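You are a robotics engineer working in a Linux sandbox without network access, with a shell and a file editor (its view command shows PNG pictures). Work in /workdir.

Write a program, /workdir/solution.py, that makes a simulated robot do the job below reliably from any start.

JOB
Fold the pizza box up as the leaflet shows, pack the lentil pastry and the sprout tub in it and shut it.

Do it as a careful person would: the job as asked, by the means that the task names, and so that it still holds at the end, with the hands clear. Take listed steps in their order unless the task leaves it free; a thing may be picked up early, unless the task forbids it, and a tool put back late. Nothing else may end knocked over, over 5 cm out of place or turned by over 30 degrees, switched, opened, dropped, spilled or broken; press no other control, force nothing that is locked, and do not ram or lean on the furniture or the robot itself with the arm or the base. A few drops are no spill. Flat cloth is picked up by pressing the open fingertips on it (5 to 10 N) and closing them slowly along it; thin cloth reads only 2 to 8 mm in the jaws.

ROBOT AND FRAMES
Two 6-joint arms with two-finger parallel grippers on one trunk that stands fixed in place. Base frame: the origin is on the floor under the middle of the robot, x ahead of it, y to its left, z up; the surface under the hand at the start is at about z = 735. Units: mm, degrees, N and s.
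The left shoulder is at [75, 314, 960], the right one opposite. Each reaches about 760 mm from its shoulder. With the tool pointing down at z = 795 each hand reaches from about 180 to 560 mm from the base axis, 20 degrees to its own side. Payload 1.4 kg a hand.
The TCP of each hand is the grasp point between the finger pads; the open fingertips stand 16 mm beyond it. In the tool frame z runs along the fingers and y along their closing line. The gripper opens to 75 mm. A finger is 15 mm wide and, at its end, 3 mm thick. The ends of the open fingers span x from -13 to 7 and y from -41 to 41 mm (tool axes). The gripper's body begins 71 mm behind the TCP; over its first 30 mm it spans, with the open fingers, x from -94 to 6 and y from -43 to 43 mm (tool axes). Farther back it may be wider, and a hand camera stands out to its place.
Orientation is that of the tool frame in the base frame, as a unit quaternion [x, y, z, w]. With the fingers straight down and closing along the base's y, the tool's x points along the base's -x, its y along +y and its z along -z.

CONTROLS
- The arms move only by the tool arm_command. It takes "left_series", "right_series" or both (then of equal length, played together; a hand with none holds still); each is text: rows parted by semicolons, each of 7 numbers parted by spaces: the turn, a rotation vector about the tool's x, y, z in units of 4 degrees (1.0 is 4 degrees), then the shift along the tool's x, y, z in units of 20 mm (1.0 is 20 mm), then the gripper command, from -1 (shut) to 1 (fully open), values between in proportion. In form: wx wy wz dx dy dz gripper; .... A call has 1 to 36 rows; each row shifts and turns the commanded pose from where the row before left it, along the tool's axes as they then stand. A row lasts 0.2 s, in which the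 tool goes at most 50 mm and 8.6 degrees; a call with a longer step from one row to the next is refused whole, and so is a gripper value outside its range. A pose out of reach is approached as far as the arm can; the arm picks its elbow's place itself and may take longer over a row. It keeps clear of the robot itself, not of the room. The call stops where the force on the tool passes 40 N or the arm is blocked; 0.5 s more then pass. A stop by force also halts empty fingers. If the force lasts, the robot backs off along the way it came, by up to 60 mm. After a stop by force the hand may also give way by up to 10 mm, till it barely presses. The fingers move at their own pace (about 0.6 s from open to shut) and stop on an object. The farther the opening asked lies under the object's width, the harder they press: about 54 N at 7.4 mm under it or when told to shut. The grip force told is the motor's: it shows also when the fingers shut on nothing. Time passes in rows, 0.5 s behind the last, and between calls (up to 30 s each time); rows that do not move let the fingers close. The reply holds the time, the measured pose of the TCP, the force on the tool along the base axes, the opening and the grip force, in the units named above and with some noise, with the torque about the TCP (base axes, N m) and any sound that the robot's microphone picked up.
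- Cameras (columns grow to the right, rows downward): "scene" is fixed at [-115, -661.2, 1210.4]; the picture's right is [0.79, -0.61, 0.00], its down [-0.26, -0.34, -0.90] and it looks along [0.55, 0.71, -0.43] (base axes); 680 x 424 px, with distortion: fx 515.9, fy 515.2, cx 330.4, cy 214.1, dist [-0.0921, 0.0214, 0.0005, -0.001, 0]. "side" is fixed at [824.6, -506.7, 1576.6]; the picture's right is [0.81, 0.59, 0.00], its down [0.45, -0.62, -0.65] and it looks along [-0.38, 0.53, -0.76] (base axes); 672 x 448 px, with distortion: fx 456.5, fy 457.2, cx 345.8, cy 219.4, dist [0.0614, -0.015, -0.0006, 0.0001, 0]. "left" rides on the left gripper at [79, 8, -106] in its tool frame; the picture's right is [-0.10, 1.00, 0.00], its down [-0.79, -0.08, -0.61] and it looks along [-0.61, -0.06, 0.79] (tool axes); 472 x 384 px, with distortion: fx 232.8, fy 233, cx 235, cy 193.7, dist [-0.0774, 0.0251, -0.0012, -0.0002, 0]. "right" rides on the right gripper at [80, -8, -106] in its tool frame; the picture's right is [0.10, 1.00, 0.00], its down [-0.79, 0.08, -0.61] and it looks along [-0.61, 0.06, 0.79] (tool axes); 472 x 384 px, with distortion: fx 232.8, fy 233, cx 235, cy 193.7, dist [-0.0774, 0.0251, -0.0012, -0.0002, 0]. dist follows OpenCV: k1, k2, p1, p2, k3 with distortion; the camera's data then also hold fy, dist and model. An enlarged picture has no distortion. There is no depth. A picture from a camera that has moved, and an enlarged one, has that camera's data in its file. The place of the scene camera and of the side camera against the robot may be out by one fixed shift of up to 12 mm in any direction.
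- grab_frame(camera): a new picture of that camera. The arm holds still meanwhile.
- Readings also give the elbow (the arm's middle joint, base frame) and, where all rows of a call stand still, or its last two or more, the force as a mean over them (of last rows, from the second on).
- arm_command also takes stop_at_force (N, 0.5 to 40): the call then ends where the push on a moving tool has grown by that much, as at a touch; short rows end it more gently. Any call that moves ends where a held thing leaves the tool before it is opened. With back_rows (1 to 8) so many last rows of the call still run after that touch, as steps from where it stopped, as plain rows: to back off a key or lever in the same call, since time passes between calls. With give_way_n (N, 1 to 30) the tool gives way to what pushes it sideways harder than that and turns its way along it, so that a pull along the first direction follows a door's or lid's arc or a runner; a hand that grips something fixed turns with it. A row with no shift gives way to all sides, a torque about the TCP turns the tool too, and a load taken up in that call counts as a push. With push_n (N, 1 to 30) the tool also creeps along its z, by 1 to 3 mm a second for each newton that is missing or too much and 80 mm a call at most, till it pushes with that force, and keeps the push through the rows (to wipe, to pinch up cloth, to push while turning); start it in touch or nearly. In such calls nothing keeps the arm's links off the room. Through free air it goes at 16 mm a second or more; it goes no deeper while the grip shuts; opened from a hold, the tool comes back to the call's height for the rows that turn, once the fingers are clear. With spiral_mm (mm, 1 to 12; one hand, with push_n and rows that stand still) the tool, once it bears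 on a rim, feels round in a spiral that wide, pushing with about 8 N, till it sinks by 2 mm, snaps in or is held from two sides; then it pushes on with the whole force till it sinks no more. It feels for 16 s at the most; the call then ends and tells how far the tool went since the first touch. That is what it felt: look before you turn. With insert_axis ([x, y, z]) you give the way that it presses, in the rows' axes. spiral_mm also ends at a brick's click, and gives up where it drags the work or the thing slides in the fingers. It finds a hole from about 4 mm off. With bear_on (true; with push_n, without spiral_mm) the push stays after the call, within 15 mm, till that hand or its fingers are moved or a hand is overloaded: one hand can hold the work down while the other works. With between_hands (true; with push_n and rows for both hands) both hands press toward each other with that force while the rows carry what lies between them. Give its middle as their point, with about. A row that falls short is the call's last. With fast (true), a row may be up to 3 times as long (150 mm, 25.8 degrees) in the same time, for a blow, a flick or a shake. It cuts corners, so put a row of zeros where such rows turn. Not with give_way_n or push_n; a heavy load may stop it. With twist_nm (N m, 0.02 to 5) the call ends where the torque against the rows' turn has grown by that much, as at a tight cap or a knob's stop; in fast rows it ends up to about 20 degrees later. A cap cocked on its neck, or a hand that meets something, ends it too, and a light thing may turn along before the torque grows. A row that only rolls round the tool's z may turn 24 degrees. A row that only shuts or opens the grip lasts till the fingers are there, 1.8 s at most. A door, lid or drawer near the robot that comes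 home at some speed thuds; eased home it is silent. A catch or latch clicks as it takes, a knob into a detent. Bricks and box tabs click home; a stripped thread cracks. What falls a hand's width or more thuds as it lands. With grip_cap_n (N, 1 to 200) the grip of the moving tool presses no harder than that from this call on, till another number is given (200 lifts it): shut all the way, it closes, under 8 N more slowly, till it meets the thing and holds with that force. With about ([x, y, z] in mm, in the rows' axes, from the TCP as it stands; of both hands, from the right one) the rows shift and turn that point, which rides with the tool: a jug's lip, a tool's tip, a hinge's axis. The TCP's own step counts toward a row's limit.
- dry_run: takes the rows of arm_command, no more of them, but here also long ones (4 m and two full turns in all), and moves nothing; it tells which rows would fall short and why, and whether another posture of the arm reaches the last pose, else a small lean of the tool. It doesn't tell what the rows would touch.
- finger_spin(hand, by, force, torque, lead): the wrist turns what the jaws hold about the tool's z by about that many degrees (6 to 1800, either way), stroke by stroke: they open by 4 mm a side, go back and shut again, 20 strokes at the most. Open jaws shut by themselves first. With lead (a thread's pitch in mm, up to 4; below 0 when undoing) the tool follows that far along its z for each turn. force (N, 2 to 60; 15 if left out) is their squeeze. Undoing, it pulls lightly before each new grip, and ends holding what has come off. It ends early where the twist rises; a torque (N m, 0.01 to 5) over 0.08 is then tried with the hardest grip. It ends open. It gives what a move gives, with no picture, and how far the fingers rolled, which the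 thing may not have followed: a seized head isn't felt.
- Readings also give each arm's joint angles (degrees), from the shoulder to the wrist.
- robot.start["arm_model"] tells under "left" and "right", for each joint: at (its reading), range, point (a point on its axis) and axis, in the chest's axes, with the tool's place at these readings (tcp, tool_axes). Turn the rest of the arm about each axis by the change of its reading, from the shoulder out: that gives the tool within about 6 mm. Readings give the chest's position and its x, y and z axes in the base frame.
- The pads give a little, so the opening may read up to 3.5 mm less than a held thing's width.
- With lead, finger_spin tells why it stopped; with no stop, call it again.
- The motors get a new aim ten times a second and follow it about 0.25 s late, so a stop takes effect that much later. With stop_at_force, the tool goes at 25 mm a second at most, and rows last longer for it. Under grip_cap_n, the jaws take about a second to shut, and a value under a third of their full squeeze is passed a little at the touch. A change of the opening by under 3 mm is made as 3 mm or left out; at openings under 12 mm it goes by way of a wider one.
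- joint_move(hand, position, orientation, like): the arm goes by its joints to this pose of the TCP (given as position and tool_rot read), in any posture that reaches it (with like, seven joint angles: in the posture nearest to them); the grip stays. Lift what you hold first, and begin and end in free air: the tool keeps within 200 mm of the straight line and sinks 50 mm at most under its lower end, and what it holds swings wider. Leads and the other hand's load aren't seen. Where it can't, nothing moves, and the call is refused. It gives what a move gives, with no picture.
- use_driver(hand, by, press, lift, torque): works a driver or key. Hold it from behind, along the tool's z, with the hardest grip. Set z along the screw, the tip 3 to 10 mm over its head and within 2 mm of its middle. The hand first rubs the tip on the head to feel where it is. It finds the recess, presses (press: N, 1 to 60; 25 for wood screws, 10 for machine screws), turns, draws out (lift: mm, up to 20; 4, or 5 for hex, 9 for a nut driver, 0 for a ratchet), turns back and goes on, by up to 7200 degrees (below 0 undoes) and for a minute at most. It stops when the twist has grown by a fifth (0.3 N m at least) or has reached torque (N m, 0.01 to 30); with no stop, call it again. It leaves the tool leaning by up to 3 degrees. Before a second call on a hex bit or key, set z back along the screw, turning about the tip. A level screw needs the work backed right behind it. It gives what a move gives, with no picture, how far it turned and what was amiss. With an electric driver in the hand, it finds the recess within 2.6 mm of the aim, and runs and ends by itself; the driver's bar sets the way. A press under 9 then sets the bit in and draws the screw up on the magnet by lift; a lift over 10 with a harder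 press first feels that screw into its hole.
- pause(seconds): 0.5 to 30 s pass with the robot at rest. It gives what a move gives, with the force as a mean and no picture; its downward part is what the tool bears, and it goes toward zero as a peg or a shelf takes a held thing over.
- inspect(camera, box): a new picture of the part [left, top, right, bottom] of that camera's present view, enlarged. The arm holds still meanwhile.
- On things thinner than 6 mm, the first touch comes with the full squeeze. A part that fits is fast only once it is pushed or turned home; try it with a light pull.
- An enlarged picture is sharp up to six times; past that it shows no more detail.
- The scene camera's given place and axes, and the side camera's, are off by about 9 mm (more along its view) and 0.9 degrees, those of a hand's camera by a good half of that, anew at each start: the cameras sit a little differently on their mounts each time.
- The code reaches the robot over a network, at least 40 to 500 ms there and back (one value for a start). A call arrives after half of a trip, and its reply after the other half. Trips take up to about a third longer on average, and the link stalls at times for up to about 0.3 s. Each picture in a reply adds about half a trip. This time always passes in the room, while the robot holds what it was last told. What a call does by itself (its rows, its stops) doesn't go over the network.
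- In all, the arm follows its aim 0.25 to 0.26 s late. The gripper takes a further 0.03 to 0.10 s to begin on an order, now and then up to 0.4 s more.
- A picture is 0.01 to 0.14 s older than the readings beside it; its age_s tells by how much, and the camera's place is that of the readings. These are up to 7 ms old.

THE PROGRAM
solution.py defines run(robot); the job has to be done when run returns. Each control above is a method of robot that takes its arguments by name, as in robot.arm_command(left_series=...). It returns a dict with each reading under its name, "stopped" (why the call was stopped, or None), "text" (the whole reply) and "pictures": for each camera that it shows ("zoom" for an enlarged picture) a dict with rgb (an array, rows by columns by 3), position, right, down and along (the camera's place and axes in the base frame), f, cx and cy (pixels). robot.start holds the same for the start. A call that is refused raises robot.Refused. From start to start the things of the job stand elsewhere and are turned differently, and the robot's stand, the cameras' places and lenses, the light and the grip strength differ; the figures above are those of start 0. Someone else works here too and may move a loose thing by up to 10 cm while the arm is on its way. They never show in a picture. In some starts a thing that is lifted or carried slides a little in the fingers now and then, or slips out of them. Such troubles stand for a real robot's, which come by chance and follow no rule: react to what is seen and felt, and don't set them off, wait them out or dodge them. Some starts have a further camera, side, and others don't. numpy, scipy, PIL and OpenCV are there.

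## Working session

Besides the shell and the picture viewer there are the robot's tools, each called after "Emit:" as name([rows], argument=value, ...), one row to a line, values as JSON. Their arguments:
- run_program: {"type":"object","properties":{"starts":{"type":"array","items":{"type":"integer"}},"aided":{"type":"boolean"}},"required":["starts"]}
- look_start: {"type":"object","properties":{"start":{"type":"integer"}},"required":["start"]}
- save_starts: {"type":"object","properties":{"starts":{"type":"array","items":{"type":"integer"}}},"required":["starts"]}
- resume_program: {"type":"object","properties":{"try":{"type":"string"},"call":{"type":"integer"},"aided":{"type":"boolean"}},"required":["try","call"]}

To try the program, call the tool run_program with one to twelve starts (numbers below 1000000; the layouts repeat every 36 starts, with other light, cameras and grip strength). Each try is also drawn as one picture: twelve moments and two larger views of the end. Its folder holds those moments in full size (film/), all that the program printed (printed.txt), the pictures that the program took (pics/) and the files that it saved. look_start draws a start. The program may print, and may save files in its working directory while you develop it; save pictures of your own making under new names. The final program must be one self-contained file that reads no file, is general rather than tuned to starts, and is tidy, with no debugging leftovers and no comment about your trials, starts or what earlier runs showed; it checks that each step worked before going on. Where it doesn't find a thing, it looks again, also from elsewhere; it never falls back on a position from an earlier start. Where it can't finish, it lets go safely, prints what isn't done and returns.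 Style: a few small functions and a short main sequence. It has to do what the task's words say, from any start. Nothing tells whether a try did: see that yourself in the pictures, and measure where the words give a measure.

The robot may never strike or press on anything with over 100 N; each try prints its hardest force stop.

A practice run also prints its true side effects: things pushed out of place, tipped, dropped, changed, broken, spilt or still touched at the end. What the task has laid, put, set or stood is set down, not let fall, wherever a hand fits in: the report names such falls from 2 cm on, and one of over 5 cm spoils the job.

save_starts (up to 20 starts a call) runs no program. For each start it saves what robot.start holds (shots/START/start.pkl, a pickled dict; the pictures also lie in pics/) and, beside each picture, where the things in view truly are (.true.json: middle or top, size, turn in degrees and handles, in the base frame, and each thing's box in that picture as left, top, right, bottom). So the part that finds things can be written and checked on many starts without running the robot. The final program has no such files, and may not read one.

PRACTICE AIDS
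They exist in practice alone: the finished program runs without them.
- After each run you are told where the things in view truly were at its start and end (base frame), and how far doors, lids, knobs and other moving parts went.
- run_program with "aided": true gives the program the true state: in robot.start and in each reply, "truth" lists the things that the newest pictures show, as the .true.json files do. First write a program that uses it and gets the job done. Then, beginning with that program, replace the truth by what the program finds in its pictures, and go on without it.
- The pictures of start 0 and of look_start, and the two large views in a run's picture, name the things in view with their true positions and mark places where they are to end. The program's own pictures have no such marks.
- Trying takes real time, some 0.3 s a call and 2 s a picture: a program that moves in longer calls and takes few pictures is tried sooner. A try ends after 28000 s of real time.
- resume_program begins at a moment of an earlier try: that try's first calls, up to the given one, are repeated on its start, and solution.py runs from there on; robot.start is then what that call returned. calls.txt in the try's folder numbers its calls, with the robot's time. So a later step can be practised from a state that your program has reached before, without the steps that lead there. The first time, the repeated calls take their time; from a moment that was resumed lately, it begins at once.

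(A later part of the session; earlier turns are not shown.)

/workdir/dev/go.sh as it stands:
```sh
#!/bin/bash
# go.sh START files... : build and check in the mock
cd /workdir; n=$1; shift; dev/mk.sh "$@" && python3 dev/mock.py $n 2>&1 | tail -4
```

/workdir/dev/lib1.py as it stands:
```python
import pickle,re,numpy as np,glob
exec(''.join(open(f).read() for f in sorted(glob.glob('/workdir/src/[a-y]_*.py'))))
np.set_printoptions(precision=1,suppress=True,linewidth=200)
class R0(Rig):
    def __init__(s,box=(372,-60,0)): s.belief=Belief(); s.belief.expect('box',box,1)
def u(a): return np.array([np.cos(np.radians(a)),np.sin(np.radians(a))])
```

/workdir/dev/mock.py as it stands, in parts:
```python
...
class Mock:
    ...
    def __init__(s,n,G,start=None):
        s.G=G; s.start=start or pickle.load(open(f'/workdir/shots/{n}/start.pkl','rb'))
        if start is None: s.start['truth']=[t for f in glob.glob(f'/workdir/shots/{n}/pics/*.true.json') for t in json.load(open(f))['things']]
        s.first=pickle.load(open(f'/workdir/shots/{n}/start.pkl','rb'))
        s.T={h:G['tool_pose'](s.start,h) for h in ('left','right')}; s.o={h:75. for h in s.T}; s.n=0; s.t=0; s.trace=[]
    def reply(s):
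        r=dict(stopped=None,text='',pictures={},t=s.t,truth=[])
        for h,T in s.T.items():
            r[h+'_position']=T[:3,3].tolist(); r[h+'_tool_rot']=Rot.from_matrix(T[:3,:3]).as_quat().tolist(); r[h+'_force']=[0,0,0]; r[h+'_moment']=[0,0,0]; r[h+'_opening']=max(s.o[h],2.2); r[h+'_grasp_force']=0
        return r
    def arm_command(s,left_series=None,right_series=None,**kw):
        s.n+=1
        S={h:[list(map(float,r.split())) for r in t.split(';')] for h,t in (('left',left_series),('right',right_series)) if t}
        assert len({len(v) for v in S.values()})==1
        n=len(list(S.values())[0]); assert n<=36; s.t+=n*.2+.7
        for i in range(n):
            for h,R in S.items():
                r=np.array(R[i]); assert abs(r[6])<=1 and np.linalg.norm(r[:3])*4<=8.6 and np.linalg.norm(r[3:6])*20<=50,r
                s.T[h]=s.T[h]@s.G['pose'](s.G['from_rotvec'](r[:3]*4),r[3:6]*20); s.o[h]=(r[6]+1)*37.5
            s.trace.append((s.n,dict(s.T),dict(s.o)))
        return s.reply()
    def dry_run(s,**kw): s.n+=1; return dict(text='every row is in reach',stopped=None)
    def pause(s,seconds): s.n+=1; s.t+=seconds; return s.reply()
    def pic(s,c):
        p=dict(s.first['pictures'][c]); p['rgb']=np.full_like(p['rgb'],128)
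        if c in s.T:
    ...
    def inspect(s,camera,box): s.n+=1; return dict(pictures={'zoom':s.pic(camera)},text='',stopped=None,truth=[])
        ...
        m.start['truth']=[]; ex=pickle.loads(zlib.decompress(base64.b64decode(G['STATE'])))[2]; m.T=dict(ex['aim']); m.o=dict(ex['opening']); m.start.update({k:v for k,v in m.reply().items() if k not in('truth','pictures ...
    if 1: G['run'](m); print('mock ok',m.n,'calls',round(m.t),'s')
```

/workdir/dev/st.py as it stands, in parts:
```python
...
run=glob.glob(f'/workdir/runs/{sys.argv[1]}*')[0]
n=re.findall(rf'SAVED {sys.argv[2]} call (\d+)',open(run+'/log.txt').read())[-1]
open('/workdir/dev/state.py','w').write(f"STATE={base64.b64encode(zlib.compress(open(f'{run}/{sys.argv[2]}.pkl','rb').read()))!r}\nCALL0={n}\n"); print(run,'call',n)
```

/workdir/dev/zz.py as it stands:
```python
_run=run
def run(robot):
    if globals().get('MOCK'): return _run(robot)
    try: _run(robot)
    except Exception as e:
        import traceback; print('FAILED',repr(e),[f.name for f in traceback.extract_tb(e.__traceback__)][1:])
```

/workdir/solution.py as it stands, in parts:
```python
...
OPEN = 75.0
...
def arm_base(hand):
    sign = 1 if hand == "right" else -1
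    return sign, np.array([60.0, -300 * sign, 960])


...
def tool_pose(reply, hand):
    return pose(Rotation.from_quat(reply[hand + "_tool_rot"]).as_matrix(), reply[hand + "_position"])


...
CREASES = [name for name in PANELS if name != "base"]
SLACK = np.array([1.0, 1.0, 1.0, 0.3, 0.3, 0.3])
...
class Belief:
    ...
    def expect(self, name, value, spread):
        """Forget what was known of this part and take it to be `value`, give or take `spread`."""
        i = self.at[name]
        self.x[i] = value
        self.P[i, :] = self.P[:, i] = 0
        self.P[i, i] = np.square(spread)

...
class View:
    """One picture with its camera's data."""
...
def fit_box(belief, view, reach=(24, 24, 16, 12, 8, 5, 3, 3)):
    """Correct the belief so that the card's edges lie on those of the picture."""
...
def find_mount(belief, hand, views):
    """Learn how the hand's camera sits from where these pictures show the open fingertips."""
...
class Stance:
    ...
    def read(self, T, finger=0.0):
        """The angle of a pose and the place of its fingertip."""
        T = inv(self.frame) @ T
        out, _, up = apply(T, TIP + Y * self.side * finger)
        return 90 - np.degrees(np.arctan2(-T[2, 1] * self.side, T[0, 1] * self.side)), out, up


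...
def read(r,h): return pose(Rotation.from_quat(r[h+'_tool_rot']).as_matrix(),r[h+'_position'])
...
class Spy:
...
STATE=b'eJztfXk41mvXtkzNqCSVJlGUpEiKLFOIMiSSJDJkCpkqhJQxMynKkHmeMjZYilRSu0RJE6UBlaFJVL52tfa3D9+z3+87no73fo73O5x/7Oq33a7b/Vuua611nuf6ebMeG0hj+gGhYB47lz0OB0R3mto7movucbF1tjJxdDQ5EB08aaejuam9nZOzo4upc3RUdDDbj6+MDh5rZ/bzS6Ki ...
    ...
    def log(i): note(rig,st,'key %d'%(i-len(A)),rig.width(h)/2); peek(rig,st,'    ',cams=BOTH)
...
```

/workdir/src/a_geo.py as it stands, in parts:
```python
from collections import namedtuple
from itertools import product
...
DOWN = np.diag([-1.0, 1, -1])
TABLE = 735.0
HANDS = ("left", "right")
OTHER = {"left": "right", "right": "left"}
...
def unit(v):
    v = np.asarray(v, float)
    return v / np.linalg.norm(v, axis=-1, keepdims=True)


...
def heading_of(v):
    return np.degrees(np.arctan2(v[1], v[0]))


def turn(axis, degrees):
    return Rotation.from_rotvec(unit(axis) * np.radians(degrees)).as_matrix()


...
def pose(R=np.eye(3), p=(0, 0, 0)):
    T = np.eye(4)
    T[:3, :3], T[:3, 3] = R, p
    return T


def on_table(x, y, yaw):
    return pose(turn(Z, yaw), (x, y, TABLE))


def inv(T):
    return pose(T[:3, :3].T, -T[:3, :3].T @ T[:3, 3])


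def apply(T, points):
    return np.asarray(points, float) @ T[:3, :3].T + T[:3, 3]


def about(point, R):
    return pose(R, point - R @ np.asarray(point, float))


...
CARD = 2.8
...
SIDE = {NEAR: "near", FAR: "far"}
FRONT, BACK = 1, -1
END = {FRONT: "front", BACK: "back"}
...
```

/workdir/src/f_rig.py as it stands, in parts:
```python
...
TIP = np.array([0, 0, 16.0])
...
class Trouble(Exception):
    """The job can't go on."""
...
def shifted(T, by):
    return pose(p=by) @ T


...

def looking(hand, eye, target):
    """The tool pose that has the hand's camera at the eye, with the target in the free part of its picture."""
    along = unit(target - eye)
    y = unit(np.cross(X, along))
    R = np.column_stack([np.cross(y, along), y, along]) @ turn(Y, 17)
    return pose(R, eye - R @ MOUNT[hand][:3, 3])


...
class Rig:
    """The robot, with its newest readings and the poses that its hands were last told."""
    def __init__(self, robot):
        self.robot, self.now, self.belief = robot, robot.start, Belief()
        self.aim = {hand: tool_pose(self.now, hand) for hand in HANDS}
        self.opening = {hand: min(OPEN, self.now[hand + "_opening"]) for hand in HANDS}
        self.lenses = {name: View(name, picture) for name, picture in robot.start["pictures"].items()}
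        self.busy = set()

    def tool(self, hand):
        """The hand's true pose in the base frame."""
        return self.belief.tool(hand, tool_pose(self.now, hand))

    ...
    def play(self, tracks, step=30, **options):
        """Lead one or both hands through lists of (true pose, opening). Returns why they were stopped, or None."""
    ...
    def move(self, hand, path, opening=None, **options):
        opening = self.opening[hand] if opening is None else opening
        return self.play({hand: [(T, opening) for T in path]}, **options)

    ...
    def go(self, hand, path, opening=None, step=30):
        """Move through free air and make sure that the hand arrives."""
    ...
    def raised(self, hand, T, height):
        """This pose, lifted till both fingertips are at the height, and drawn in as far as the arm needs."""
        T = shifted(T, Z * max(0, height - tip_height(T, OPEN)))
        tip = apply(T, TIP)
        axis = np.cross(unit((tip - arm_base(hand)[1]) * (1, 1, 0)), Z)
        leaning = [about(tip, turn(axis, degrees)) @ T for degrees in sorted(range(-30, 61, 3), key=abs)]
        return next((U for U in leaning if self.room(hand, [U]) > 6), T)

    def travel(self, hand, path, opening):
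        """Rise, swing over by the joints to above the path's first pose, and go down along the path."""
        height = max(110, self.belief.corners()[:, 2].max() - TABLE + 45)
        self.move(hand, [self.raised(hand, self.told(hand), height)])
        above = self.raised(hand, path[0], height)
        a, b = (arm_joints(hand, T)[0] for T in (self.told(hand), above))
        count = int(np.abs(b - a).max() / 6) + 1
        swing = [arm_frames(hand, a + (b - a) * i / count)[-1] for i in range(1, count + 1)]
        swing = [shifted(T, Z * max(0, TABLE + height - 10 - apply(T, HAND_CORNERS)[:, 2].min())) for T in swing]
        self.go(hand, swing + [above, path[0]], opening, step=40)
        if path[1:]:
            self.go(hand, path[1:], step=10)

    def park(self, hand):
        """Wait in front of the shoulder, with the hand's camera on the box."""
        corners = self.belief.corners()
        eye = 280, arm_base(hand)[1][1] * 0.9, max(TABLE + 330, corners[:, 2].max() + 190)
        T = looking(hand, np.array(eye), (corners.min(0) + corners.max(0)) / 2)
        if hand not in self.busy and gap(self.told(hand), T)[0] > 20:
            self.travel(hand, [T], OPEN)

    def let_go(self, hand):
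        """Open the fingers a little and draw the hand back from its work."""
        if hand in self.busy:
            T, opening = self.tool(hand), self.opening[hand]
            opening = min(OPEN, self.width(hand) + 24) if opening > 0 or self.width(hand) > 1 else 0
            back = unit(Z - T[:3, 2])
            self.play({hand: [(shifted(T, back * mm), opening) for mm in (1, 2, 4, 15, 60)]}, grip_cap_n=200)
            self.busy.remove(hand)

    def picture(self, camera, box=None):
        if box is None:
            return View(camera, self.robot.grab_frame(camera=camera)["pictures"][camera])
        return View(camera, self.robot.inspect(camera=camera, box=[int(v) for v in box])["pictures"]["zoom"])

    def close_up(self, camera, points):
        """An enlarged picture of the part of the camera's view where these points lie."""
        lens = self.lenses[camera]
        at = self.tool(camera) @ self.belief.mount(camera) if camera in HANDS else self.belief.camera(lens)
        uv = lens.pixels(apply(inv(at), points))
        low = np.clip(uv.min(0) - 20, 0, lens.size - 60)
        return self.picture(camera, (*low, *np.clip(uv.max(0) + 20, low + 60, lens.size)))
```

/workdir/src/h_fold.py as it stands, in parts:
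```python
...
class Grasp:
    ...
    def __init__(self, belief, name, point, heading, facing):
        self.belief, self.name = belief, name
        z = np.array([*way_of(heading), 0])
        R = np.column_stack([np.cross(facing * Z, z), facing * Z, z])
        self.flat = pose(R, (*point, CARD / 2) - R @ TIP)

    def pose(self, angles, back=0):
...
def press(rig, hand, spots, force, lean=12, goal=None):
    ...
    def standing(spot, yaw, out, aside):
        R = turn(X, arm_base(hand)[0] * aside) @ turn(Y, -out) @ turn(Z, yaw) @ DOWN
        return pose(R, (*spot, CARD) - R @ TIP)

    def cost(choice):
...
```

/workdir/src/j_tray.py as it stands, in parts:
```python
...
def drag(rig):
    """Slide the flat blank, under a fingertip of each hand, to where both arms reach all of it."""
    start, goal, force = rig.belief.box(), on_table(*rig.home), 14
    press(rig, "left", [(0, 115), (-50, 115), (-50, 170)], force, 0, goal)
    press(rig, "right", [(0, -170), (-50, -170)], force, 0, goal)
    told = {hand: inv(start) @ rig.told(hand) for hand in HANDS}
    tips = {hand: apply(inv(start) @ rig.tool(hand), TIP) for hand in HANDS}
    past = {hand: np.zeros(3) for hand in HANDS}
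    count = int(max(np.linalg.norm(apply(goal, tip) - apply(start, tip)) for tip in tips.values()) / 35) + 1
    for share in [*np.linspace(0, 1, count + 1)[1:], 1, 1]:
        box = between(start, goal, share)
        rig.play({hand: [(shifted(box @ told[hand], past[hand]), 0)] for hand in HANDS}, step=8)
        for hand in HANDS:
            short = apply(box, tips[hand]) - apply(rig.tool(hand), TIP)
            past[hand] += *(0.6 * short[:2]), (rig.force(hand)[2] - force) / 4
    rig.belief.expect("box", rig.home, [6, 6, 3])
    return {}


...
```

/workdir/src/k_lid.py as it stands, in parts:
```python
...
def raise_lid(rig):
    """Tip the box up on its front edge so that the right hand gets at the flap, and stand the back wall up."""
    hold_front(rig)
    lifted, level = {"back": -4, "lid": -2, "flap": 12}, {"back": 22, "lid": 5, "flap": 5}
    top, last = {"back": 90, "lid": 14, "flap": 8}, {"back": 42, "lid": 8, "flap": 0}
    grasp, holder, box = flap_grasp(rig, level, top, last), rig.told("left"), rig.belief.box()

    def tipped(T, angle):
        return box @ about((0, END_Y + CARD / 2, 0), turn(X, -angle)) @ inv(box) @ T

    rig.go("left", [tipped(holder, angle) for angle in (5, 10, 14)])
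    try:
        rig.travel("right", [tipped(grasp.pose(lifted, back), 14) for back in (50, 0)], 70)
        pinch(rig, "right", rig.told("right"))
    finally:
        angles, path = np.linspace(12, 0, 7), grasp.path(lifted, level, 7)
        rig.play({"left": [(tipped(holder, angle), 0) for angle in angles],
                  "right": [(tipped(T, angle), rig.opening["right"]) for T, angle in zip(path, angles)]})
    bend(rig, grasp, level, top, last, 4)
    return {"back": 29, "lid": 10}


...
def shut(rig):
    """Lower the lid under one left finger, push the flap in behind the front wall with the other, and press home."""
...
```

```bash
cd /workdir; python3 - <<'E'
def sub(f,a,b):
    s=open(f).read(); assert a in s,(f,a); open(f,'w').write(s.replace(a,b))
sub('src/k_lid.py','''    finally:
        angles, path = np.linspace(12, 0, 7), grasp.path(lifted, level, 7)
        rig.play({"left": [(tipped(holder, angle), 0) for angle in angles],
                  "right": [(tipped(T, angle), rig.opening["right"]) for T, angle in zip(path, angles)]})
''','''    except Trouble:
        rig.let_go("right")
        rig.move("left", [tipped(holder, angle) for angle in (10, 5, 0)])
        raise
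    angles, path = np.linspace(12, 0, 7), grasp.path(lifted, level, 7)
    rig.play({"left": [(tipped(holder, angle), 0) for angle in angles],
              "right": [(tipped(T, angle), 0) for T, angle in zip(path, angles)]})
''')
sub('src/f_rig.py','''            T, opening = self.tool(hand), self.opening[hand]
            opening = min(OPEN, self.width(hand) + 24) if opening > 0 or self.width(hand) > 1 else 0
''','''            T, opening = self.tool(hand), self.opening[hand]
            if opening < self.width(hand) - 1:
                opening = self.width(hand) + 20
''')
sub('src/f_rig.py','''def looking(''','''def leaning(hand, yaw, out, aside=0):
    """Fingers down, then turned, and leant so that they point away from the robot and toward the other arm."""
    return turn(X, arm_base(hand)[0] * aside) @ turn(Y, -out) @ turn(Z, yaw) @ DOWN


def tip_at(R, point):
    return pose(R, point - R @ TIP)


def looking(''')
sub('src/f_rig.py','''        leaning = [about(tip, turn(axis, degrees)) @ T for degrees in sorted(range(-30, 61, 3), key=abs)]
        return next((U for U in leaning if''','''        leant = [about(tip, turn(axis, degrees)) @ T for degrees in sorted(range(-30, 61, 3), key=abs)]
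        return next((U for U in leant if''')
sub('src/h_fold.py','''        R = turn(X, arm_base(hand)[0] * aside) @ turn(Y, -out) @ turn(Z, yaw) @ DOWN
        return pose(R, (*spot, CARD) - R @ TIP)
''','''        return tip_at(leaning(hand, yaw, out, aside), (*spot, CARD))
''')
sub('src/h_fold.py','''        R = np.column_stack([np.cross(facing * Z, z), facing * Z, z])
        self.flat = pose(R, (*point, CARD / 2) - R @ TIP)
''','''        self.flat = tip_at(np.column_stack([np.cross(facing * Z, z), facing * Z, z]), (*point, CARD / 2))
''')
E
cat > src/g_look.py <<'E'


# ---------------------------------------------------------------- looking

def survey(rig, expected=None):
    """Look at the box with every free camera; `expected` names the creases that were worked and their likely angles."""
    expected = expected or {}
    after = copy.deepcopy(rig.belief)
    for name, angle in expected.items():
        after.expect(name, angle, 0)
    corners = np.r_[rig.belief.corners(), after.corners()]
    rig.top = corners[:, 2].max()
    for hand in HANDS:
        rig.park(hand)
    views = [rig.close_up(camera, corners) for camera in rig.lenses if camera not in rig.busy]
    refit(rig, views, expected)
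    rig.top = rig.belief.corners()[:, 2].max()


def calibrate(rig, hand):
    """Learn how the hand and its camera truly sit, from pictures of the blank in three postures."""
    rig.park(OTHER[hand])
    sign, shoulder = arm_base(hand)
    tips, views = [], []
    for x, y, z, yaw, out, aside in ((-30, 40, 140, 27, 0, 0), (-20, 40, 90, -17, 16, 16), (-30, 30, 110, 73, -11, 16)):
        spot = apply(rig.belief.box(), (x, -sign * y, z))
        spot[:2] -= unit((spot - shoulder)[:2]) * max(0, np.hypot(*(spot - shoulder)[:2]) - 500)
        rig.go(hand, [rig.raised(hand, tip_at(leaning(hand, sign * yaw, out, aside), spot), 0)], OPEN)
        tips.append(rig.picture(hand, (125, 90, 345, 255)))
        views.append(rig.picture(hand))
    calibrate_fit(rig, hand, tips, views)
E
sed -i 's/^from collections import namedtuple/import copy\nfrom collections import namedtuple/' src/a_geo.py
python3 - <<'E'
def sub(f,a,b):
    s=open(f).read(); assert a in s,(f,a); open(f,'w').write(s.replace(a,b))
f='/workdir/src/f_rig.py'
sub(f,'''        self.busy = set()
''','''        self.busy = set()  # the hands that are at work on something
        self.top = TABLE  # how high the card may stand
        self.home = None  # where the box is worked
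''')
sub(f,'self.belief.corners()[:, 2].max() - TABLE + 45','self.top - TABLE + 45')
sub(f,'corners[:, 2].max() + 190','self.top + 190')
E
cat > src/l_food.py <<'E'


# ---------------------------------------------------------------- the food

Food = namedtuple("Food", "name length width height squeeze spot")
PASTRY = Food("lentil pastry", 116, 44, 29, 4, (-38, -5))
TUB = Food("sprout tub", 56, 56, 34, 8, (38, -5))


def food_grip(rig, food, place, up, leans):
    """The left hand's pose on the food when that lies at (x, y, yaw), and the lean that this takes."""
    x, y, yaw = place
    if food is TUB:
        yaw = heading_of((x, y) - arm_base("left")[1][:2])

    def gripping(lean, flip):
        return pose(turn(Z, yaw + flip) @ leaning("left", 0, lean), (x, y, TABLE + 22 + up))

    def merit(choice):
        return min(8, rig.room("left", [shifted(gripping(*choice), Z * z) for z in (0, 65)])) - choice[0] / 10

    lean, flip = max(product(leans, (0, 180)), key=merit)
    return gripping(lean, flip), lean


def move_food(rig, food, place, goal, floor, lift):
    """Carry a food from where it lies to the goal, `floor` above the table, and set it down."""
    T, lean = food_grip(rig, food, place, 0, range(0, 31, 5))
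    rig.travel("left", [shifted(T, Z * 70)], OPEN)
    place = find_food(rig, food, place)
    T, lean = food_grip(rig, food, place, 0, range(0, 31, 5))
    U, _ = food_grip(rig, food, goal, floor + 1, [lean])
    rig.go("left", [shifted(T, Z * 45)])
    rig.go("left", [T], step=10)
    rig.busy.add("left")
    rig.move("left", [T] * 9, 0, grip_cap_n=food.squeeze)
    width = rig.width("left")
    if abs(width - food.width) > 12:
        raise Trouble(f"the fingers did not get the {food.name}")
    try:
        for path, step in (([shifted(T, Z * lift)], 10), ([shifted(U, Z * lift)], 15), ([U], 6)):
            rig.go("left", path, step=step)
            if rig.width("left") < width - 12:
                raise Trouble(f"the {food.name} slipped out of the fingers")
    except Trouble:
        here = rig.tool("left")
        if rig.width("left") > width - 12:
            rig.move("left", [shifted(here, Z * (U - here)[2, 3])], step=5, stop_at_force=8)
        raise
    rig.let_go("left")


def clear_way(rig):
    """Move food that lies where the blank has to go farther to the left."""
    start = rig.belief.corners()
    limit = max(start[:, 1].max(), apply(on_table(*rig.home) @ inv(rig.belief.box()), start)[:, 1].max()) + 20
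    for food in sorted((PASTRY, TUB), key=lambda food: -find_food(rig, food)[1]):
        for _ in range(4):
            x, y, yaw = find_food(rig, food)
            if y - food.length / 2 > limit:
                break
            attempt(rig, move_food, food, (x, y, yaw), (min(x, 540), limit + 25 + food.length / 2, 90), 0, 42)
        else:
            raise Trouble(f"the {food.name} is still in the way")


def pack(rig, food):
    for _ in range(5):
        survey(rig)
        place = find_food(rig, food)
        inside = apply(inv(rig.belief.box()), (*place[:2], 0))[:2]
        if np.abs(inside - food.spot).max() < 15:
            return
        goal = *apply(rig.belief.box(), (*food.spot, 0))[:2], rig.belief["box"][2] + 90
        attempt(rig, move_food, food, place, goal, CARD, 62)
    raise Trouble(f"the {food.name} is not in the box")
E
cat > src/m_main.py <<'E'


# ---------------------------------------------------------------- the job

def attempt(rig, action, *details):
    """Do an action and take the hands off, also where it goes wrong. Returns what the action does, else None."""
    try:
        return action(rig, *details)
    except (Trouble, rig.robot.Refused) as trouble:
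        print(f"{action.__name__}: {trouble}")
        rig.aim = {hand: tool_pose(rig.now, hand) for hand in HANDS}
    finally:
        for hand in HANDS:
            rig.let_go(hand)


def until(rig, wanted, tries, action, *details):
    """Repeat an action, with a look after each go, till the creases stand at least at the wanted angles."""
    def short():
        return max(angle - rig.belief.angle(name) for name, angle in wanted.items())

    for _ in range(tries):
        if short() <= 0:
            return
        survey(rig, attempt(rig, action, *details) or wanted)
    if short() > 7:
        raise Trouble(f"the {', '.join(wanted)} would not stay folded")


def bring_blank(rig):
    for _ in range(4):
        off = np.abs(rig.belief["box"] - rig.home)
        if (off < (10, 15, 4)).all():
            return
        attempt(rig, drag)
        survey(rig)
    raise Trouble("the blank would not slide within reach")


def get_ready(rig):
    find_box(rig)
    for hand in HANDS:
        calibrate(rig, hand)
    survey(rig)
    rig.home = max(375, table_edge(rig) + 80), -55, 0
    clear_way(rig)
    bring_blank(rig)
    for hand in HANDS:
        calibrate(rig, hand)
    survey(rig)


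def fold_sides(rig):
    for side, name in SIDE.items():
        until(rig, {name: 84}, 14, raise_wall, side)


def fold_all_ears(rig):
    for end in (BACK, FRONT):
        until(rig, {f"{name} {END[end]} ear": 80 for name in SIDE.values()}, 3, fold_ears, end)


def fold_front(rig):
    until(rig, {"front": 28}, 5, raise_front)
    until(rig, {"top": 50}, 3, crease_top)
    until(rig, {"front": 82}, 4, roll_front)


def fold_lid(rig):
    until(rig, {"back": 20}, 4, raise_lid)
    for side, name in SIDE.items():
        until(rig, {name + " wing": 86}, 3, fold_wing, side)
    until(rig, {"flap": 48}, 3, fold_flap)


def pack_food(rig):
    for food in (PASTRY, TUB):
        pack(rig, food)


def shut_box(rig):
    for _ in range(4):
        until(rig, {"flap": 48}, 3, fold_flap)
        survey(rig, attempt(rig, shut) or {"back": 60, "lid": 50, "flap": 50})
        if rig.belief.angle("back") + rig.belief.angle("lid") > 176:
            return
    raise Trouble("the lid would not stay shut")


STEPS = [("bring the blank within reach", get_ready), ("fold the side walls up", fold_sides),
         ("fold the ears in", fold_all_ears), ("fold the front wall up and over", fold_front),
         ("fold the lid, its wings and its flap", fold_lid), ("pack the food", pack_food), ("shut the box", shut_box)]


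def run(robot):
    rig = Rig(robot)
    for done, (_, step) in enumerate(STEPS):
        try:
            step(rig)
        except (Trouble, robot.Refused) as trouble:
            for hand in HANDS:
                rig.let_go(hand)
            print(f"Stopped, as {trouble}. Not done: {'; '.join(text for text, _ in STEPS[done:])}.")
            return
    print("The box is folded, packed and shut.")
E
mv dev/dlib.py dev/old/dlib6.py; cp dev/zz.py dev/old/
cat > dev/dlib.py <<'E'

# ---- development helpers
import pickle, builtins, time, base64, zlib
np.set_printoptions(precision=1,suppress=True,linewidth=200)
_LOG=open('log.txt','w')
def print(*a,**k): builtins.print(*a,**k,file=_LOG,flush=True)
NAMES={'pizza box right side':'near','pizza box left side':'far','pizza box right front ear':'near front ear','pizza box left front ear':'far front ear','pizza box right back ear':'near back ear','pizza box left back ear':'far back ear','pizza box front wall':'front','pizza box wall top':'top','pizza box inner wall':'inner','pizza box back wall':'back','pizza box lid':'lid','pizza box lid flap':'flap','pizza box right lid wing':'near wing','pizza box left lid wing':'far wing'}
SHORT={k:''.join(w[0] for w in k.split()).upper() if ' ' in k else k for k in NAMES.values()}
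CALL0=0; FIRST=0; LASTSTEP=9; AID=True
class Spy:
    def __init__(s,robot):
        s.r=robot; s.start=robot.start; s.Refused=robot.Refused; s.n=0; s.npic=0; s.f=open('spy.txt','w'); s.data=open('data.pkl','wb'); s.T={}; s.take(robot.start); s.last={}; s.tag=''
    def take(s,r): s.T.update({t['name']:t for t in r.get('truth') or []})
    def truth(s):
        b=s.T.get('pizza box')
        return b and np.array([b['centre'][0],b['centre'][1],(b['yaw']%360)-180]),{NAMES[k]:t['now'] for k,t in s.T.items() if k in NAMES}
    def __getattr__(s,name):
        def f(**kw):
            s.n+=1; r=getattr(s.r,name)(**kw); s.take(r); s.npic+=name in ('grab_frame','inspect')
            keep=[l for l in r['text'].split('\n') if l and not l.startswith(('chest','left_','right_','t:','left joints','right joints','stops so far'))]
            builtins.print(s.n+CALL0,s.tag,name,{k:(v.count(';')+1 if k.endswith('series') else v) for k,v in kw.items()},r.get('t'),[(h[0],r[h+'_position'],r[h+'_force'],r[h+'_opening']) for h in HANDS if h+'_series' in kw],keep if name not in ('grab_frame','inspect') else '',file=s.f,flush=True)
            if name in ('arm_command','pause') and keep: print('  #',s.n+CALL0,' | '.join(keep).replace('the force on the tool passed its limit at','F').replace(' (the readings are from after the stop)','')[:130])
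            return r
        return f
def fmt(v): return '['+','.join('%.0f'%x for x in v)+']'
def changes(rig):
    s=rig.robot; box,A=s.truth(); out=[]
    if box is None: return ''
    if np.abs(box-s.last.get('box',0)).max()>=2.5: out.append(fmt(box)); s.last['box']=box
    for k in CREASES:
        if k in A and abs(A[k]-s.last.get(k,0))>=2.5: out.append('%s:%.0f'%(SHORT[k],A[k])); s.last[k]=A[k]
    return ' '.join(out)
def record(rig,kind,views,**more):
    pickle.dump(dict(kind=kind,tag=rig.robot.tag,call=rig.robot.n+CALL0,x=rig.belief.x.copy(),P=rig.belief.P.astype('f4'),views=[(v.name,v.npic,v.tools) for v in views],truth=rig.robot.truth(),things={k:t for k,t in rig.robot.T.items() if not k.startswith('pizza')},**more),rig.robot.data); rig.robot.data.flush()
def _picture(self,camera,box=None,_old=Rig.picture):
    v=_old(self,camera,box); v.npic=self.robot.npic; v.tools={h:tool_pose(self.now,h) for h in HANDS}; return v
Rig.picture=_picture
def use_truth(rig):
    box,A=rig.robot.truth(); rig.belief.expect('box',box,[.5,.5,.4])
    for k,v in A.items(): rig.belief.expect(k,v,.5)
def _attempt(rig,action,*d,_old=attempt):
    rig.robot.tag=action.__name__+''.join(' %s'%(x.name if isinstance(x,Food) else x) for x in d[:1]); return _old(rig,action,*d)
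attempt=_attempt
def save(rig,name):
    lens={c:dict(position=v.pose[:3,3],right=v.pose[:3,0],down=v.pose[:3,1],along=v.pose[:3,2],f=v.focal[0],fy=v.focal[1],cx=v.centre[0],cy=v.centre[1],dist=v.dist,size=v.size) for c,v in rig.lenses.items()}
    extra={k:v for k,v in rig.__dict__.items() if k not in ('robot','now','belief','lenses')}
    pickle.dump((rig.belief.x,rig.belief.P,extra,lens,rig.robot.T,rig.robot.last),open(name+'.pkl','wb')); open('saved.txt','a').write(f'SAVED {name} call {rig.robot.n+CALL0}\n')
def begin(robot):
    rig=Rig(Spy(robot))
    if 'STATE' in globals():
        rig.belief.x,rig.belief.P,extra,lens,rig.robot.T,rig.robot.last=pickle.loads(zlib.decompress(base64.b64decode(STATE))); rig.__dict__.update(extra)
        rig.lenses={c:View(c,{**d,'rgb':np.zeros((d['size'][1],d['size'][0],3),np.uint8)}) for c,d in lens.items()}
    return rig
def run(robot):
    rig=begin(robot); t0=time.time()
    try:
        for k,(_,step) in enumerate(STEPS):
            if FIRST<=k<=LASTSTEP: step(rig); save(rig,'s%d'%(k+1))
        print('DONE',rig.robot.n,'calls','t',rig.now['t'],'real %.0f'%(time.time()-t0))
    except Exception as e:
        if globals().get('MOCK'): raise
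        import traceback; print('FAILED',repr(e),[f.name for f in traceback.extract_tb(e.__traceback__)][1:])
E
cat > dev/aid.py <<'E'
def find_box(rig): use_truth(rig)
def table_edge(rig): return rig.robot.truth()[0][0]-195
def calibrate_fit(rig,h,tips,views):
    b=rig.belief; record(rig,'cal',tips+views); use_truth(rig); ok=find_mount(b,h,tips); out=[]
    for v in views:
        b.expect(h+' slack',0,SLACK); res,i=fit_box(b,v,(40,30,24,24,16,12,8,5,3,3)); out.append('%d/%d'%((res<1.2).sum(),len(res)))
    b.expect(h+' slack',0,SLACK); print('cal',h,ok,*out,b[h+' joints'],b[h+' base'])
def refit(rig,views,expected):
    if globals().get('MOCK'):
        for k,v in expected.items(): rig.belief.expect(k,v,1)
        return
    record(rig,'survey',views,expected=expected); use_truth(rig); print(rig.robot.tag,changes(rig)); rig.robot.tag='-'
def find_food(rig,food,near=None):
    if near is None: rig.park('left')
    v=rig.picture('left'); record(rig,'food',[v],food=food.name,near=near); t=rig.robot.T[food.name]
    if globals().get('MOCK'): return rig.__dict__.setdefault('mf',{}).get(food.name,(*t['centre'][:2],t['yaw']))
    return (*t['centre'][:2],t['yaw'])
def _mf(rig,food,place,goal,*a,_old=move_food):
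    _old(rig,food,place,goal,*a)
    if globals().get('MOCK'): rig.mf[food.name]=goal
_mf.__name__='move_food'; move_food=_mf
E
cat > dev/mk.sh <<'E'
#!/bin/bash
cd /workdir; cat src/[a-y]_*.py dev/dlib.py "$@" > solution.py; python3 -m py_compile solution.py
E
python3 - <<'E'
def sub(f,a,b):
    s=open(f).read(); assert a in s,(f,a); open(f,'w').write(s.replace(a,b))
f='/workdir/dev/mock.py'
sub(f,"r[h+'_opening']=max(s.o[h],2.2)","r[h+'_opening']=s.width(h)")
sub(f,"    def arm_command(","""    def width(s,h):
        import inspect
        names=[f.function for f in inspect.stack(0)]
        if 'move_food' in names and s.o[h]<1: return 48
        if 'hold_front' in names and s.o[h]<1: return 8.6
        if 'raise_wall' in names and s.o[h]<74: return s.o[h]+9
        return max(s.o[h],2.2 if 'pinch' in names else 0)
    def arm_command(""")
sub(f,"s.trace.append((s.n,dict(s.T),dict(s.o)))","""s.trace.append((s.n,dict(s.T),dict(s.o)))
        import inspect
        who=[f.function for f in inspect.stack(0) if f.filename.endswith('solution.py')]
        who=next((w for w in who if w not in ('f','play','move','go','lead','travel','bear_down','pinch','bend','__init__')),'')
        for h in S:
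            room=min(s.G['arm_joints'](h,T[h])[1] for _,T,_ in s.trace[-n:]); s.rooms[who,h[0]]=min(s.rooms.get((who,h[0]),99),room)""")
sub(f,"s.trace=[]","s.trace=[]; s.rooms={}")
sub(f,"round(m.t),'s')","round(m.t),'s',{f'{w}/{h}':round(r) for (w,h),r in m.rooms.items() if r<6})")
sub('/workdir/dev/st.py',"'/log.txt'","'/saved.txt'")
E
time dev/go.sh 32 dev/aid.py; cat /tmp/mock/log.txt | head -20
```

```text
    ~~~~^^^^^^^^^^^
  File "/workdir/solution.py", line 1170, in pack
    raise Trouble(f"the {food.name} is not in the box")
<run_path>.Trouble: the sprout tub is not in the box
cal left False 0/0 0/0 0/0 [0. 0. 0. 0. 0. 0.] [0. 0. 0.]
cal right False 0/0 0/0 0/0 [0. 0. 0. 0. 0. 0.] [0. 0. 0.]
cal left False 0/0 0/0 0/0 [0. 0. 0. 0. 0. 0.] [0. 0. 0.]
cal right False 0/0 0/0 0/0 [0. 0. 0. 0. 0. 0.] [0. 0. 0.]
move_food: the left hand did not get where it has to go
move_food: the left hand did not get where it has to go
move_food: the left hand did not get where it has to go
move_food: the left hand did not get where it has to go
move_food: the left hand did not get where it has to go
real	0m5.302s
user	0m5.227s
sys	0m0.205s
```

```bash
cd /workdir; wc -l src/* | tail -14; cat > /tmp/t.py <<'E'
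exec(open('/workdir/dev/lib1.py').read())
r=R0((375,-55,0))
for place in ((452,219,0),(413,-60,90),(601,161,0),(430,-60,90)):
    print(place,[ (l,round(r.room('left',[food_grip(r,TUB,place,0,[l])[0]])),round(r.room('left',[shifted(food_grip(r,TUB,place,0,[l])[0],Z*65)]))) for l in range(0,31,5)])
E
python3 /tmp/t.py
```

```text
  118 src/a_geo.py
   56 src/b_kin.py
  100 src/c_belief.py
   53 src/d_vision.py
  116 src/e_fit.py
  190 src/f_rig.py
   31 src/g_look.py
  128 src/h_fold.py
  178 src/j_tray.py
  124 src/k_lid.py
   76 src/l_food.py
  105 src/m_main.py
 1275 total
(452, 219, 0) [(0, 42, 31), (5, 50, 39), (10, 59, 47), (15, 67, 55), (20, 64, 63), (25, 58, 62), (30, 52, 56)]
(413, -60, 90) [(0, -13, -20), (5, 3, -4), (10, 19, 11), (15, 34, 27), (20, 48, 42), (25, 62, 56), (30, 69, 67)]
(601, 161, 0) [(0, -62, -62), (5, -41, -48), (10, -23, -30), (15, -6, -13), (20, 10, 3), (25, 26, 19), (30, 40, 34)]
(430, -60, 90) [(0, -23, -30), (5, -6, -14), (10, 10, 3), (15, 25, 18), (20, 40, 33), (25, 54, 48), (30, 67, 62)]
```

```bash
cd /workdir; python3 - <<'E'
f='src/l_food.py'; s=open(f).read()
i=s.index('def food_grip'); j=s.index('    rig.go("left", [shifted(T, Z * 45)])')
s=s[:i]+'''def food_grips(rig, food, place, goal):
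    """The left hand's poses on a food that lies at these two (x, y, yaw), leaning alike."""
    def gripping(lean, x, y, yaw):
        if food is TUB:
            yaw = heading_of((x, y) - arm_base("left")[1][:2])
        both = [pose(turn(Z, yaw + flip) @ leaning("left", 0, lean), (x, y, TABLE + 22)) for flip in (0, 180)]
        return max(((rig.room("left", [T, shifted(T, Z * 65)]), T) for T in both), key=lambda pair: pair[0])

    def merit(lean):
        return min(8, gripping(lean, *place)[0], gripping(lean, *goal)[0]) - lean / 10

    lean = max(range(0, 36, 5), key=merit)
    return gripping(lean, *place)[1], gripping(lean, *goal)[1]


def move_food(rig, food, place, goal, floor, lift):
    """Carry a food from where it lies to the goal, `floor` above the table, and set it down."""
    rig.travel("left", [shifted(food_grips(rig, food, place, goal)[0], Z * 70)], OPEN)
    T, U = food_grips(rig, food, find_food(rig, food, place), goal)
    U = shifted(U, Z * (floor + 1))
'''+s[j:]
s=s.replace('4, (-38, -5))','4, (-40, -5))').replace('8, (38, -5))','8, (30, 15))')
open(f,'w').write(s)
E
for n in 32 12 31 19; do dev/go.sh $n dev/aid.py; grep -v '^cal' /tmp/mock/log.txt | head; done
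```

```text
mock ok 676 calls 1063 s {'park/r': 0, 'park/l': 1, 'move_food/l': 4, 'let_go/l': -3, 'let_go/r': 0, 'raise_wall/r': 0, 'roll_ear/l': 1, 'push_lid_over/l': 5, 'push_lid_over/r': 1, 'shut/l': 5}
DONE 676 calls t 1063.2999999999997 real 5
                           ~~~~^^^^^
  File "/workdir/solution.py", line 1254, in shut_box
    raise Trouble("the lid would not stay shut")
<run_path>.Trouble: the lid would not stay shut
fold_ears: the right hand did not get where it has to go
fold_ears: the left hand did not get where it has to go
raise_lid: the left hand did not get where it has to go
fold_wing: the left hand did not get where it has to go
fold_wing: the left hand did not get where it has to go
fold_flap: the left hand did not get where it has to go
shut: the left hand did not get where it has to go
shut: the left hand did not get where it has to go
shut: the left hand did not get where it has to go
shut: the left hand did not get where it has to go
    ~~~~^^^^^^^^^^^
  File "/workdir/solution.py", line 1167, in pack
    raise Trouble(f"the {food.name} is not in the box")
<run_path>.Trouble: the lentil pastry is not in the box
fold_ears: the right hand did not get where it has to go
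fold_ears: the left hand did not get where it has to go
raise_lid: the left hand did not get where it has to go
fold_wing: the left hand did not get where it has to go
fold_wing: the left hand did not get where it has to go
fold_flap: the left hand did not get where it has to go
move_food: the left hand did not get where it has to go
move_food: the left hand did not get where it has to go
move_food: the left hand did not get where it has to go
move_food: the left hand did not get where it has to go
                           ~~~~^^^^^
  File "/workdir/solution.py", line 1254, in shut_box
    raise Trouble("the lid would not stay shut")
<run_path>.Trouble: the lid would not stay shut
fold_ears: the left hand did not get where it has to go
raise_lid: the left hand did not get where it has to go
fold_wing: the left hand did not get where it has to go
fold_wing: the left hand did not get where it has to go
fold_flap: the left hand did not get where it has to go
shut: the left hand did not get where it has to go
shut: the left hand did not get where it has to go
shut: the left hand did not get where it has to go
shut: the left hand did not get where it has to go
```

```bash
cd /workdir; sed -i "s/^def calibrate_fit(rig,h,tips,views):/&\n    if globals().get('MOCK'): return/" dev/aid.py; for n in 32 12 31 19; do dev/go.sh $n dev/aid.py; grep -v '^cal' /tmp/mock/log.txt | head -4; done
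```

```text
mock ok 676 calls 1060 s {'park/l': 1, 'move_food/l': 4, 'raise_lid/r': 0, 'push_lid_over/l': 5, 'push_lid_over/r': 1, 'shut/l': 5}
DONE 676 calls t 1060.1000000000001 real 4
mock ok 666 calls 1047 s {'park/l': 2, 'let_go/l': 4, 'raise_lid/r': 0, 'push_lid_over/r': 0}
DONE 666 calls t 1046.899999999999 real 4
mock ok 680 calls 1068 s {'park/l': 1, 'let_go/l': -10, 'roll_ear/l': 0, 'raise_lid/r': 2, 'push_lid_over/r': -4, 'shut/l': -3}
DONE 680 calls t 1068.099999999999 real 4
mock ok 680 calls 1070 s {'park/l': 1, 'move_food/l': 4, 'press/l': 5, 'raise_lid/r': 0, 'push_lid_over/l': 5, 'push_lid_over/r': 1, 'shut/l': 5}
DONE 680 calls t 1070.2999999999997 real 4
```

Emit:
run_program(starts=[32], aided=true)

```text
start 32: the program ran to its end; ended at 213 s after 180 calls; force stops 0; side effects: none; picture: runs/058_start32/film.png
truly, at the start (base frame, mm): pizza box middle [417.0, -25.0, 736.0], turned 175.0 degrees; lentil pastry middle [325.0, 228.0, 749.0], turned -87.0 degrees; pizza box inside top [417.0, -26.0, 738.0], turned 175.0 degrees; sprout tub middle [452.0, 219.0, 752.0], turned -93.0 degrees; pizza box right back ear middle [297.0, -129.0, 736.0], turned to 0.0 degrees (shut 90.0, open 0.0); pizza box right side middle [307.0, -14.0, 736.0], turned to 0.0 degrees (shut 90.0, open 0.0); pizza box back wall middle [407.0, -140.0, 736.0], turned to -0.0 degrees (shut 90.0, open 0.0); pizza box right lid wing middle [296.0, -244.0, 736.0], turned to 0.0 degrees (shut 90.0, open 0.0); pizza box right front ear middle [318.0, 102.0, 736.0], turned to -0.0 degrees (shut 90.0, open 0.0); pizza box inner wall middle [433.0, 145.0, 736.0], turned to 0.0 degrees (shut 90.0, open 0.0); pizza box lid middle [396.0, -250.0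, 736.0], turned to 0.0 degrees (shut 90.0, open 0.0); pizza box front wall middle [428.0, 91.0, 736.0], turned to -0.0 degrees (shut 90.0, open 0.0); pizza box wall top middle [431.0, 118.0, 736.0], turned to -0.0 degrees (shut 90.0, open 0.0); pizza box left back ear middle [517.0, -150.0, 736.0], turned to 0.0 degrees (shut 90.0, open 0.0); pizza box left side middle [528.0, -35.0, 736.0], turned to 0.0 degrees (shut 90.0, open 0.0); pizza box left lid wing middle [496.0, -263.0, 736.0], turned to 0.0 degrees (shut 90.0, open 0.0)
truly, at the end (base frame, mm): pizza box middle [387.0, -48.0, 737.0], turned 178.0 degrees; lentil pastry middle [333.0, 276.0, 750.0], turned -91.0 degrees; pizza box inside top [387.0, -50.0, 738.0], turned 178.0 degrees; sprout tub middle [451.0, 248.0, 752.0], turned -89.0 degrees; pizza box lid middle [380.0, -274.0, 736.0], turned to 0.1 degrees (shut 90.0, open 0.0); pizza box back wall middle [384.0, -164.0, 737.0], turned to -0.1 degrees (shut 90.0, open 0.0); pizza box right lid wing middle [280.0, -274.0, 737.0], turned to 0.2 degrees (shut 90.0, open 0.0); pizza box right back ear middle [273.0, -160.0, 737.0], turned to -0.0 degrees (shut 90.0, open 0.0); pizza box left lid wing middle [481.0, -280.0, 737.0], turned to 0.3 degrees (shut 90.0, open 0.0); pizza box inner wall middle [392.0, 122.0, 737.0], turned to -0.0 degrees (shut 90.0, open 0.0); pizza box left back ear middle [494.0, -166.0, 737.0], turned to -0.0 degrees (shut 90.0, open 0.0); pizza box wall top middle [391.0, 95.0, 737.0], turned to 0.9 degrees (shut 90.0, open 0.0); pizza box lid flap middle [377.0, -380.0, 737.0], turned to 0.0 degrees (shut 90.0, open 0.0); pizza box front wall middle [390.0, 68.0, 737.0], turned to -0.0 degrees (shut 90.0, open 0.0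); pizza box right front ear middle [280.0, 73.0, 737.0], turned to 0.1 degrees (shut 90.0, open 0.0); pizza box right side middle [276.0, -45.0, 737.0], turned to 0.1 degrees (shut 90.0, open 0.0)
truly, parts that move: pizza box right back ear turns from 90 (shut) to 0 (open) degrees: 0 at the start, 0 to 0 on the way, -0 at the end; pizza box right side turns from 90 (shut) to 0 (open) degrees: 0 at the start, 0 to 0.1 on the way, 0.1 at the end; pizza box back wall turns from 90 (shut) to 0 (open) degrees: -0 at the start, -0.1 to -0 on the way, -0.1 at the end; pizza box right lid wing turns from 90 (shut) to 0 (open) degrees: 0 at the start, 0 to 0.2 on the way, 0.2 at the end; pizza box right front ear turns from 90 (shut) to 0 (open) degrees: -0 at the start, -0 to 0.1 on the way, 0.1 at the end; pizza box inner wall turns from 90 (shut) to 0 (open) degrees: 0 at the start, 0 to 0 on the way, -0 at the end; pizza box lid turns from 90 (shut) to 0 (open) degrees: 0 at the start, 0 to 0.1 on the way, 0.1 at the end; pizza box front wall turns from 90 (shut) to 0 (open) degrees: -0 at the start, -0.1 to -0 on the way, -0 at the end
```

```bash
cd /workdir; cat > dev/log.sh <<'E'
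#!/bin/bash
cd /workdir; for d in $(ls -d runs/* | tail -${1:-1}); do echo "== $d"; sed "s/'//g; s/; the commanded pose.*//; s/out of reach, approached as far as the arm can/OOR/" $d/log.txt | tr -s ' ' | sed 's/\[ /[/g' | cut -c1-${2:-160} | grep -v '^- *$' | tr '\n' '|' | sed 's/ *|/ | /g'; echo; done
E
dev/log.sh
```

```text
== runs/058_start32
cal left True 276/280 206/217 229/233 [-0.7 0.2 1. 1.4 0.1 -0.5] [7.3 -2. -0.2] | cal right True 232/254 174/178 168/169 [-0.2 -0.2 0.2 -2.3 1.2 2.9] [-11.3 1.7 -0.5] |  [417,-25,-5] | drag [387,-48,-2] | drag | drag | drag | FAILED Trouble(the blank would not slide within reach) [get_ready, bring_blank] | 
```

```bash
cd /workdir; grep ' drag ' runs/058*/spy.txt | cut -c1-230 | sed "s/arm_command//; s/_series//g; s/'//g" | sed -n '5,9p;13,22p;48,53p'
```

```text
70 drag  {left: 1} 91.2 [(l, [428.6, 80.2, 753.9], [4.9, -2.6, 10.8], 0.0)] []
71 drag  {left: 1} 92.0 [(l, [428.5, 80.2, 753.7], [5.4, -1.9, 11.2], 0.0)] []
72 drag  {right: 1} 92.8 [(r, [367.3, -218.3, 978.6], [1.3, -0.5, 0.7], 74.9)] []
73 drag  {right: 8} 95.0 [(r, [400.9, -193.3, 802.3], [0.5, -0.2, 1.8], 0.0)] []
74 drag  {right: 1} 95.8 [(r, [403.9, -197.4, 800.2], [-4.3, 0.1, -0.2], 0.0)] []
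78 drag  {right: 1} 99.8 [(r, [402.9, -199.6, 752.9], [-2.8, -0.5, 11.1], 0.0)] []
79 drag  {right: 1} 100.6 [(r, [403.0, -199.9, 752.9], [-1.2, -0.2, 11.9], 0.0)] []
80 drag  {left: 4, right: 4} 102.0 [(l, [422.7, 74.6, 754.6], [7.7, 3.0, 15.0], 0.0), (r, [400.7, -203.1, 752.2], [3.4, 5.3, 12.4], 0.0)] []
81 drag  {left: 6, right: 6} 103.8 [(l, [393.0, 55.8, 754.6], [8.6, 4.6, 16.9], 0.0), (r, [386.7, -221.0, 751.5], [4.1, 4.1, 14.7], 0.0)] []
82 drag  {left: 2, right: 2} 104.8 [(l, [381.1, 49.2, 754.7], [7.9, 5.4, 17.5], 0.0), (r, [380.3, -227.0, 751.1], [4.0, 4.5, 15.8], 0.0)] []
83 drag  {left: 1, right: 1} 105.6 [(l, [376.9, 47.1, 754.9], [8.2, 4.7, 17.7], 0.0), (r, [378.6, -229.1, 751.3], [4.2, 3.4, 15.0], 0.0)] []
84 drag  {left: 7, grip_cap_n: 200} 107.6 [(l, [370.3, 47.2, 814.6], [3.5, -2.5, -1.6], 0.0)] []
85 drag  {right: 6, grip_cap_n: 200} 109.4 [(r, [377.4, -231.1, 809.2], [0.6, -0.2, -2.4], 0.0)] []
86 drag  {left: 2} 110.4 [(l, [372.2, 46.7, 866.9], [-2.2, 2.9, -0.5], 0.0)] []
87 drag  {left: 12} 113.4 [(l, [345.9, 172.5, 1002.6], [2.4, -0.2, -0.9], 74.9)] []
113 drag  {right: 6, grip_cap_n: 200} 141.2 [(r, [379.2, -225.1, 808.4], [-0.4, 1.3, -1.8], 0.0)] []
114 drag  {left: 2} 142.1 [(l, [380.3, 54.9, 868.6], [1.4, -0.4, -1.2], 0.0)] []
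115 drag  {left: 12} 145.1 [(l, [346.8, 173.1, 1002.2], [3.0, 0.6, 0.4], 74.9)] []
116 drag  {right: 2} 146.1 [(r, [380.7, -224.4, 862.5], [1.0, 0.5, -1.9], 0.0)] []
117 drag  {right: 6} 147.9 [(r, [358.7, -222.1, 965.2], [2.2, -0.2, -0.1], 74.9)] []
118 drag  {right: 1} 148.7 [(r, [358.6, -221.1, 971.8], [-2.5, 0.2, 0.1], 74.9)] []
```

```bash
cd /workdir; python3 - <<'E'
def sub(f,a,b):
    s=open(f).read(); assert a in s,(f,a); open(f,'w').write(s.replace(a,b))
f='src/j_tray.py'
sub(f,'''    count = int(max(np.linalg.norm(apply(goal, tip) - apply(start, tip)) for tip in tips.values()) / 35) + 1
    for share in [*np.linspace(0, 1, count + 1)[1:], 1, 1]:
''','''    way = max(np.linalg.norm(apply(goal, tip) - apply(start, tip)) for tip in tips.values())
    end = 1 + 12 / way  # the arms give this much before the blank follows
    for share in [*np.linspace(0, end, int(way / 35) + 2)[1:], end, end]:
''')
E
dev/go.sh 32 dev/aid.py
```

```text
mock ok 676 calls 1061 s {'park/l': 1, 'move_food/l': 4, 'raise_lid/r': 0, 'push_lid_over/l': 5, 'push_lid_over/r': 1, 'shut/l': 5}
```

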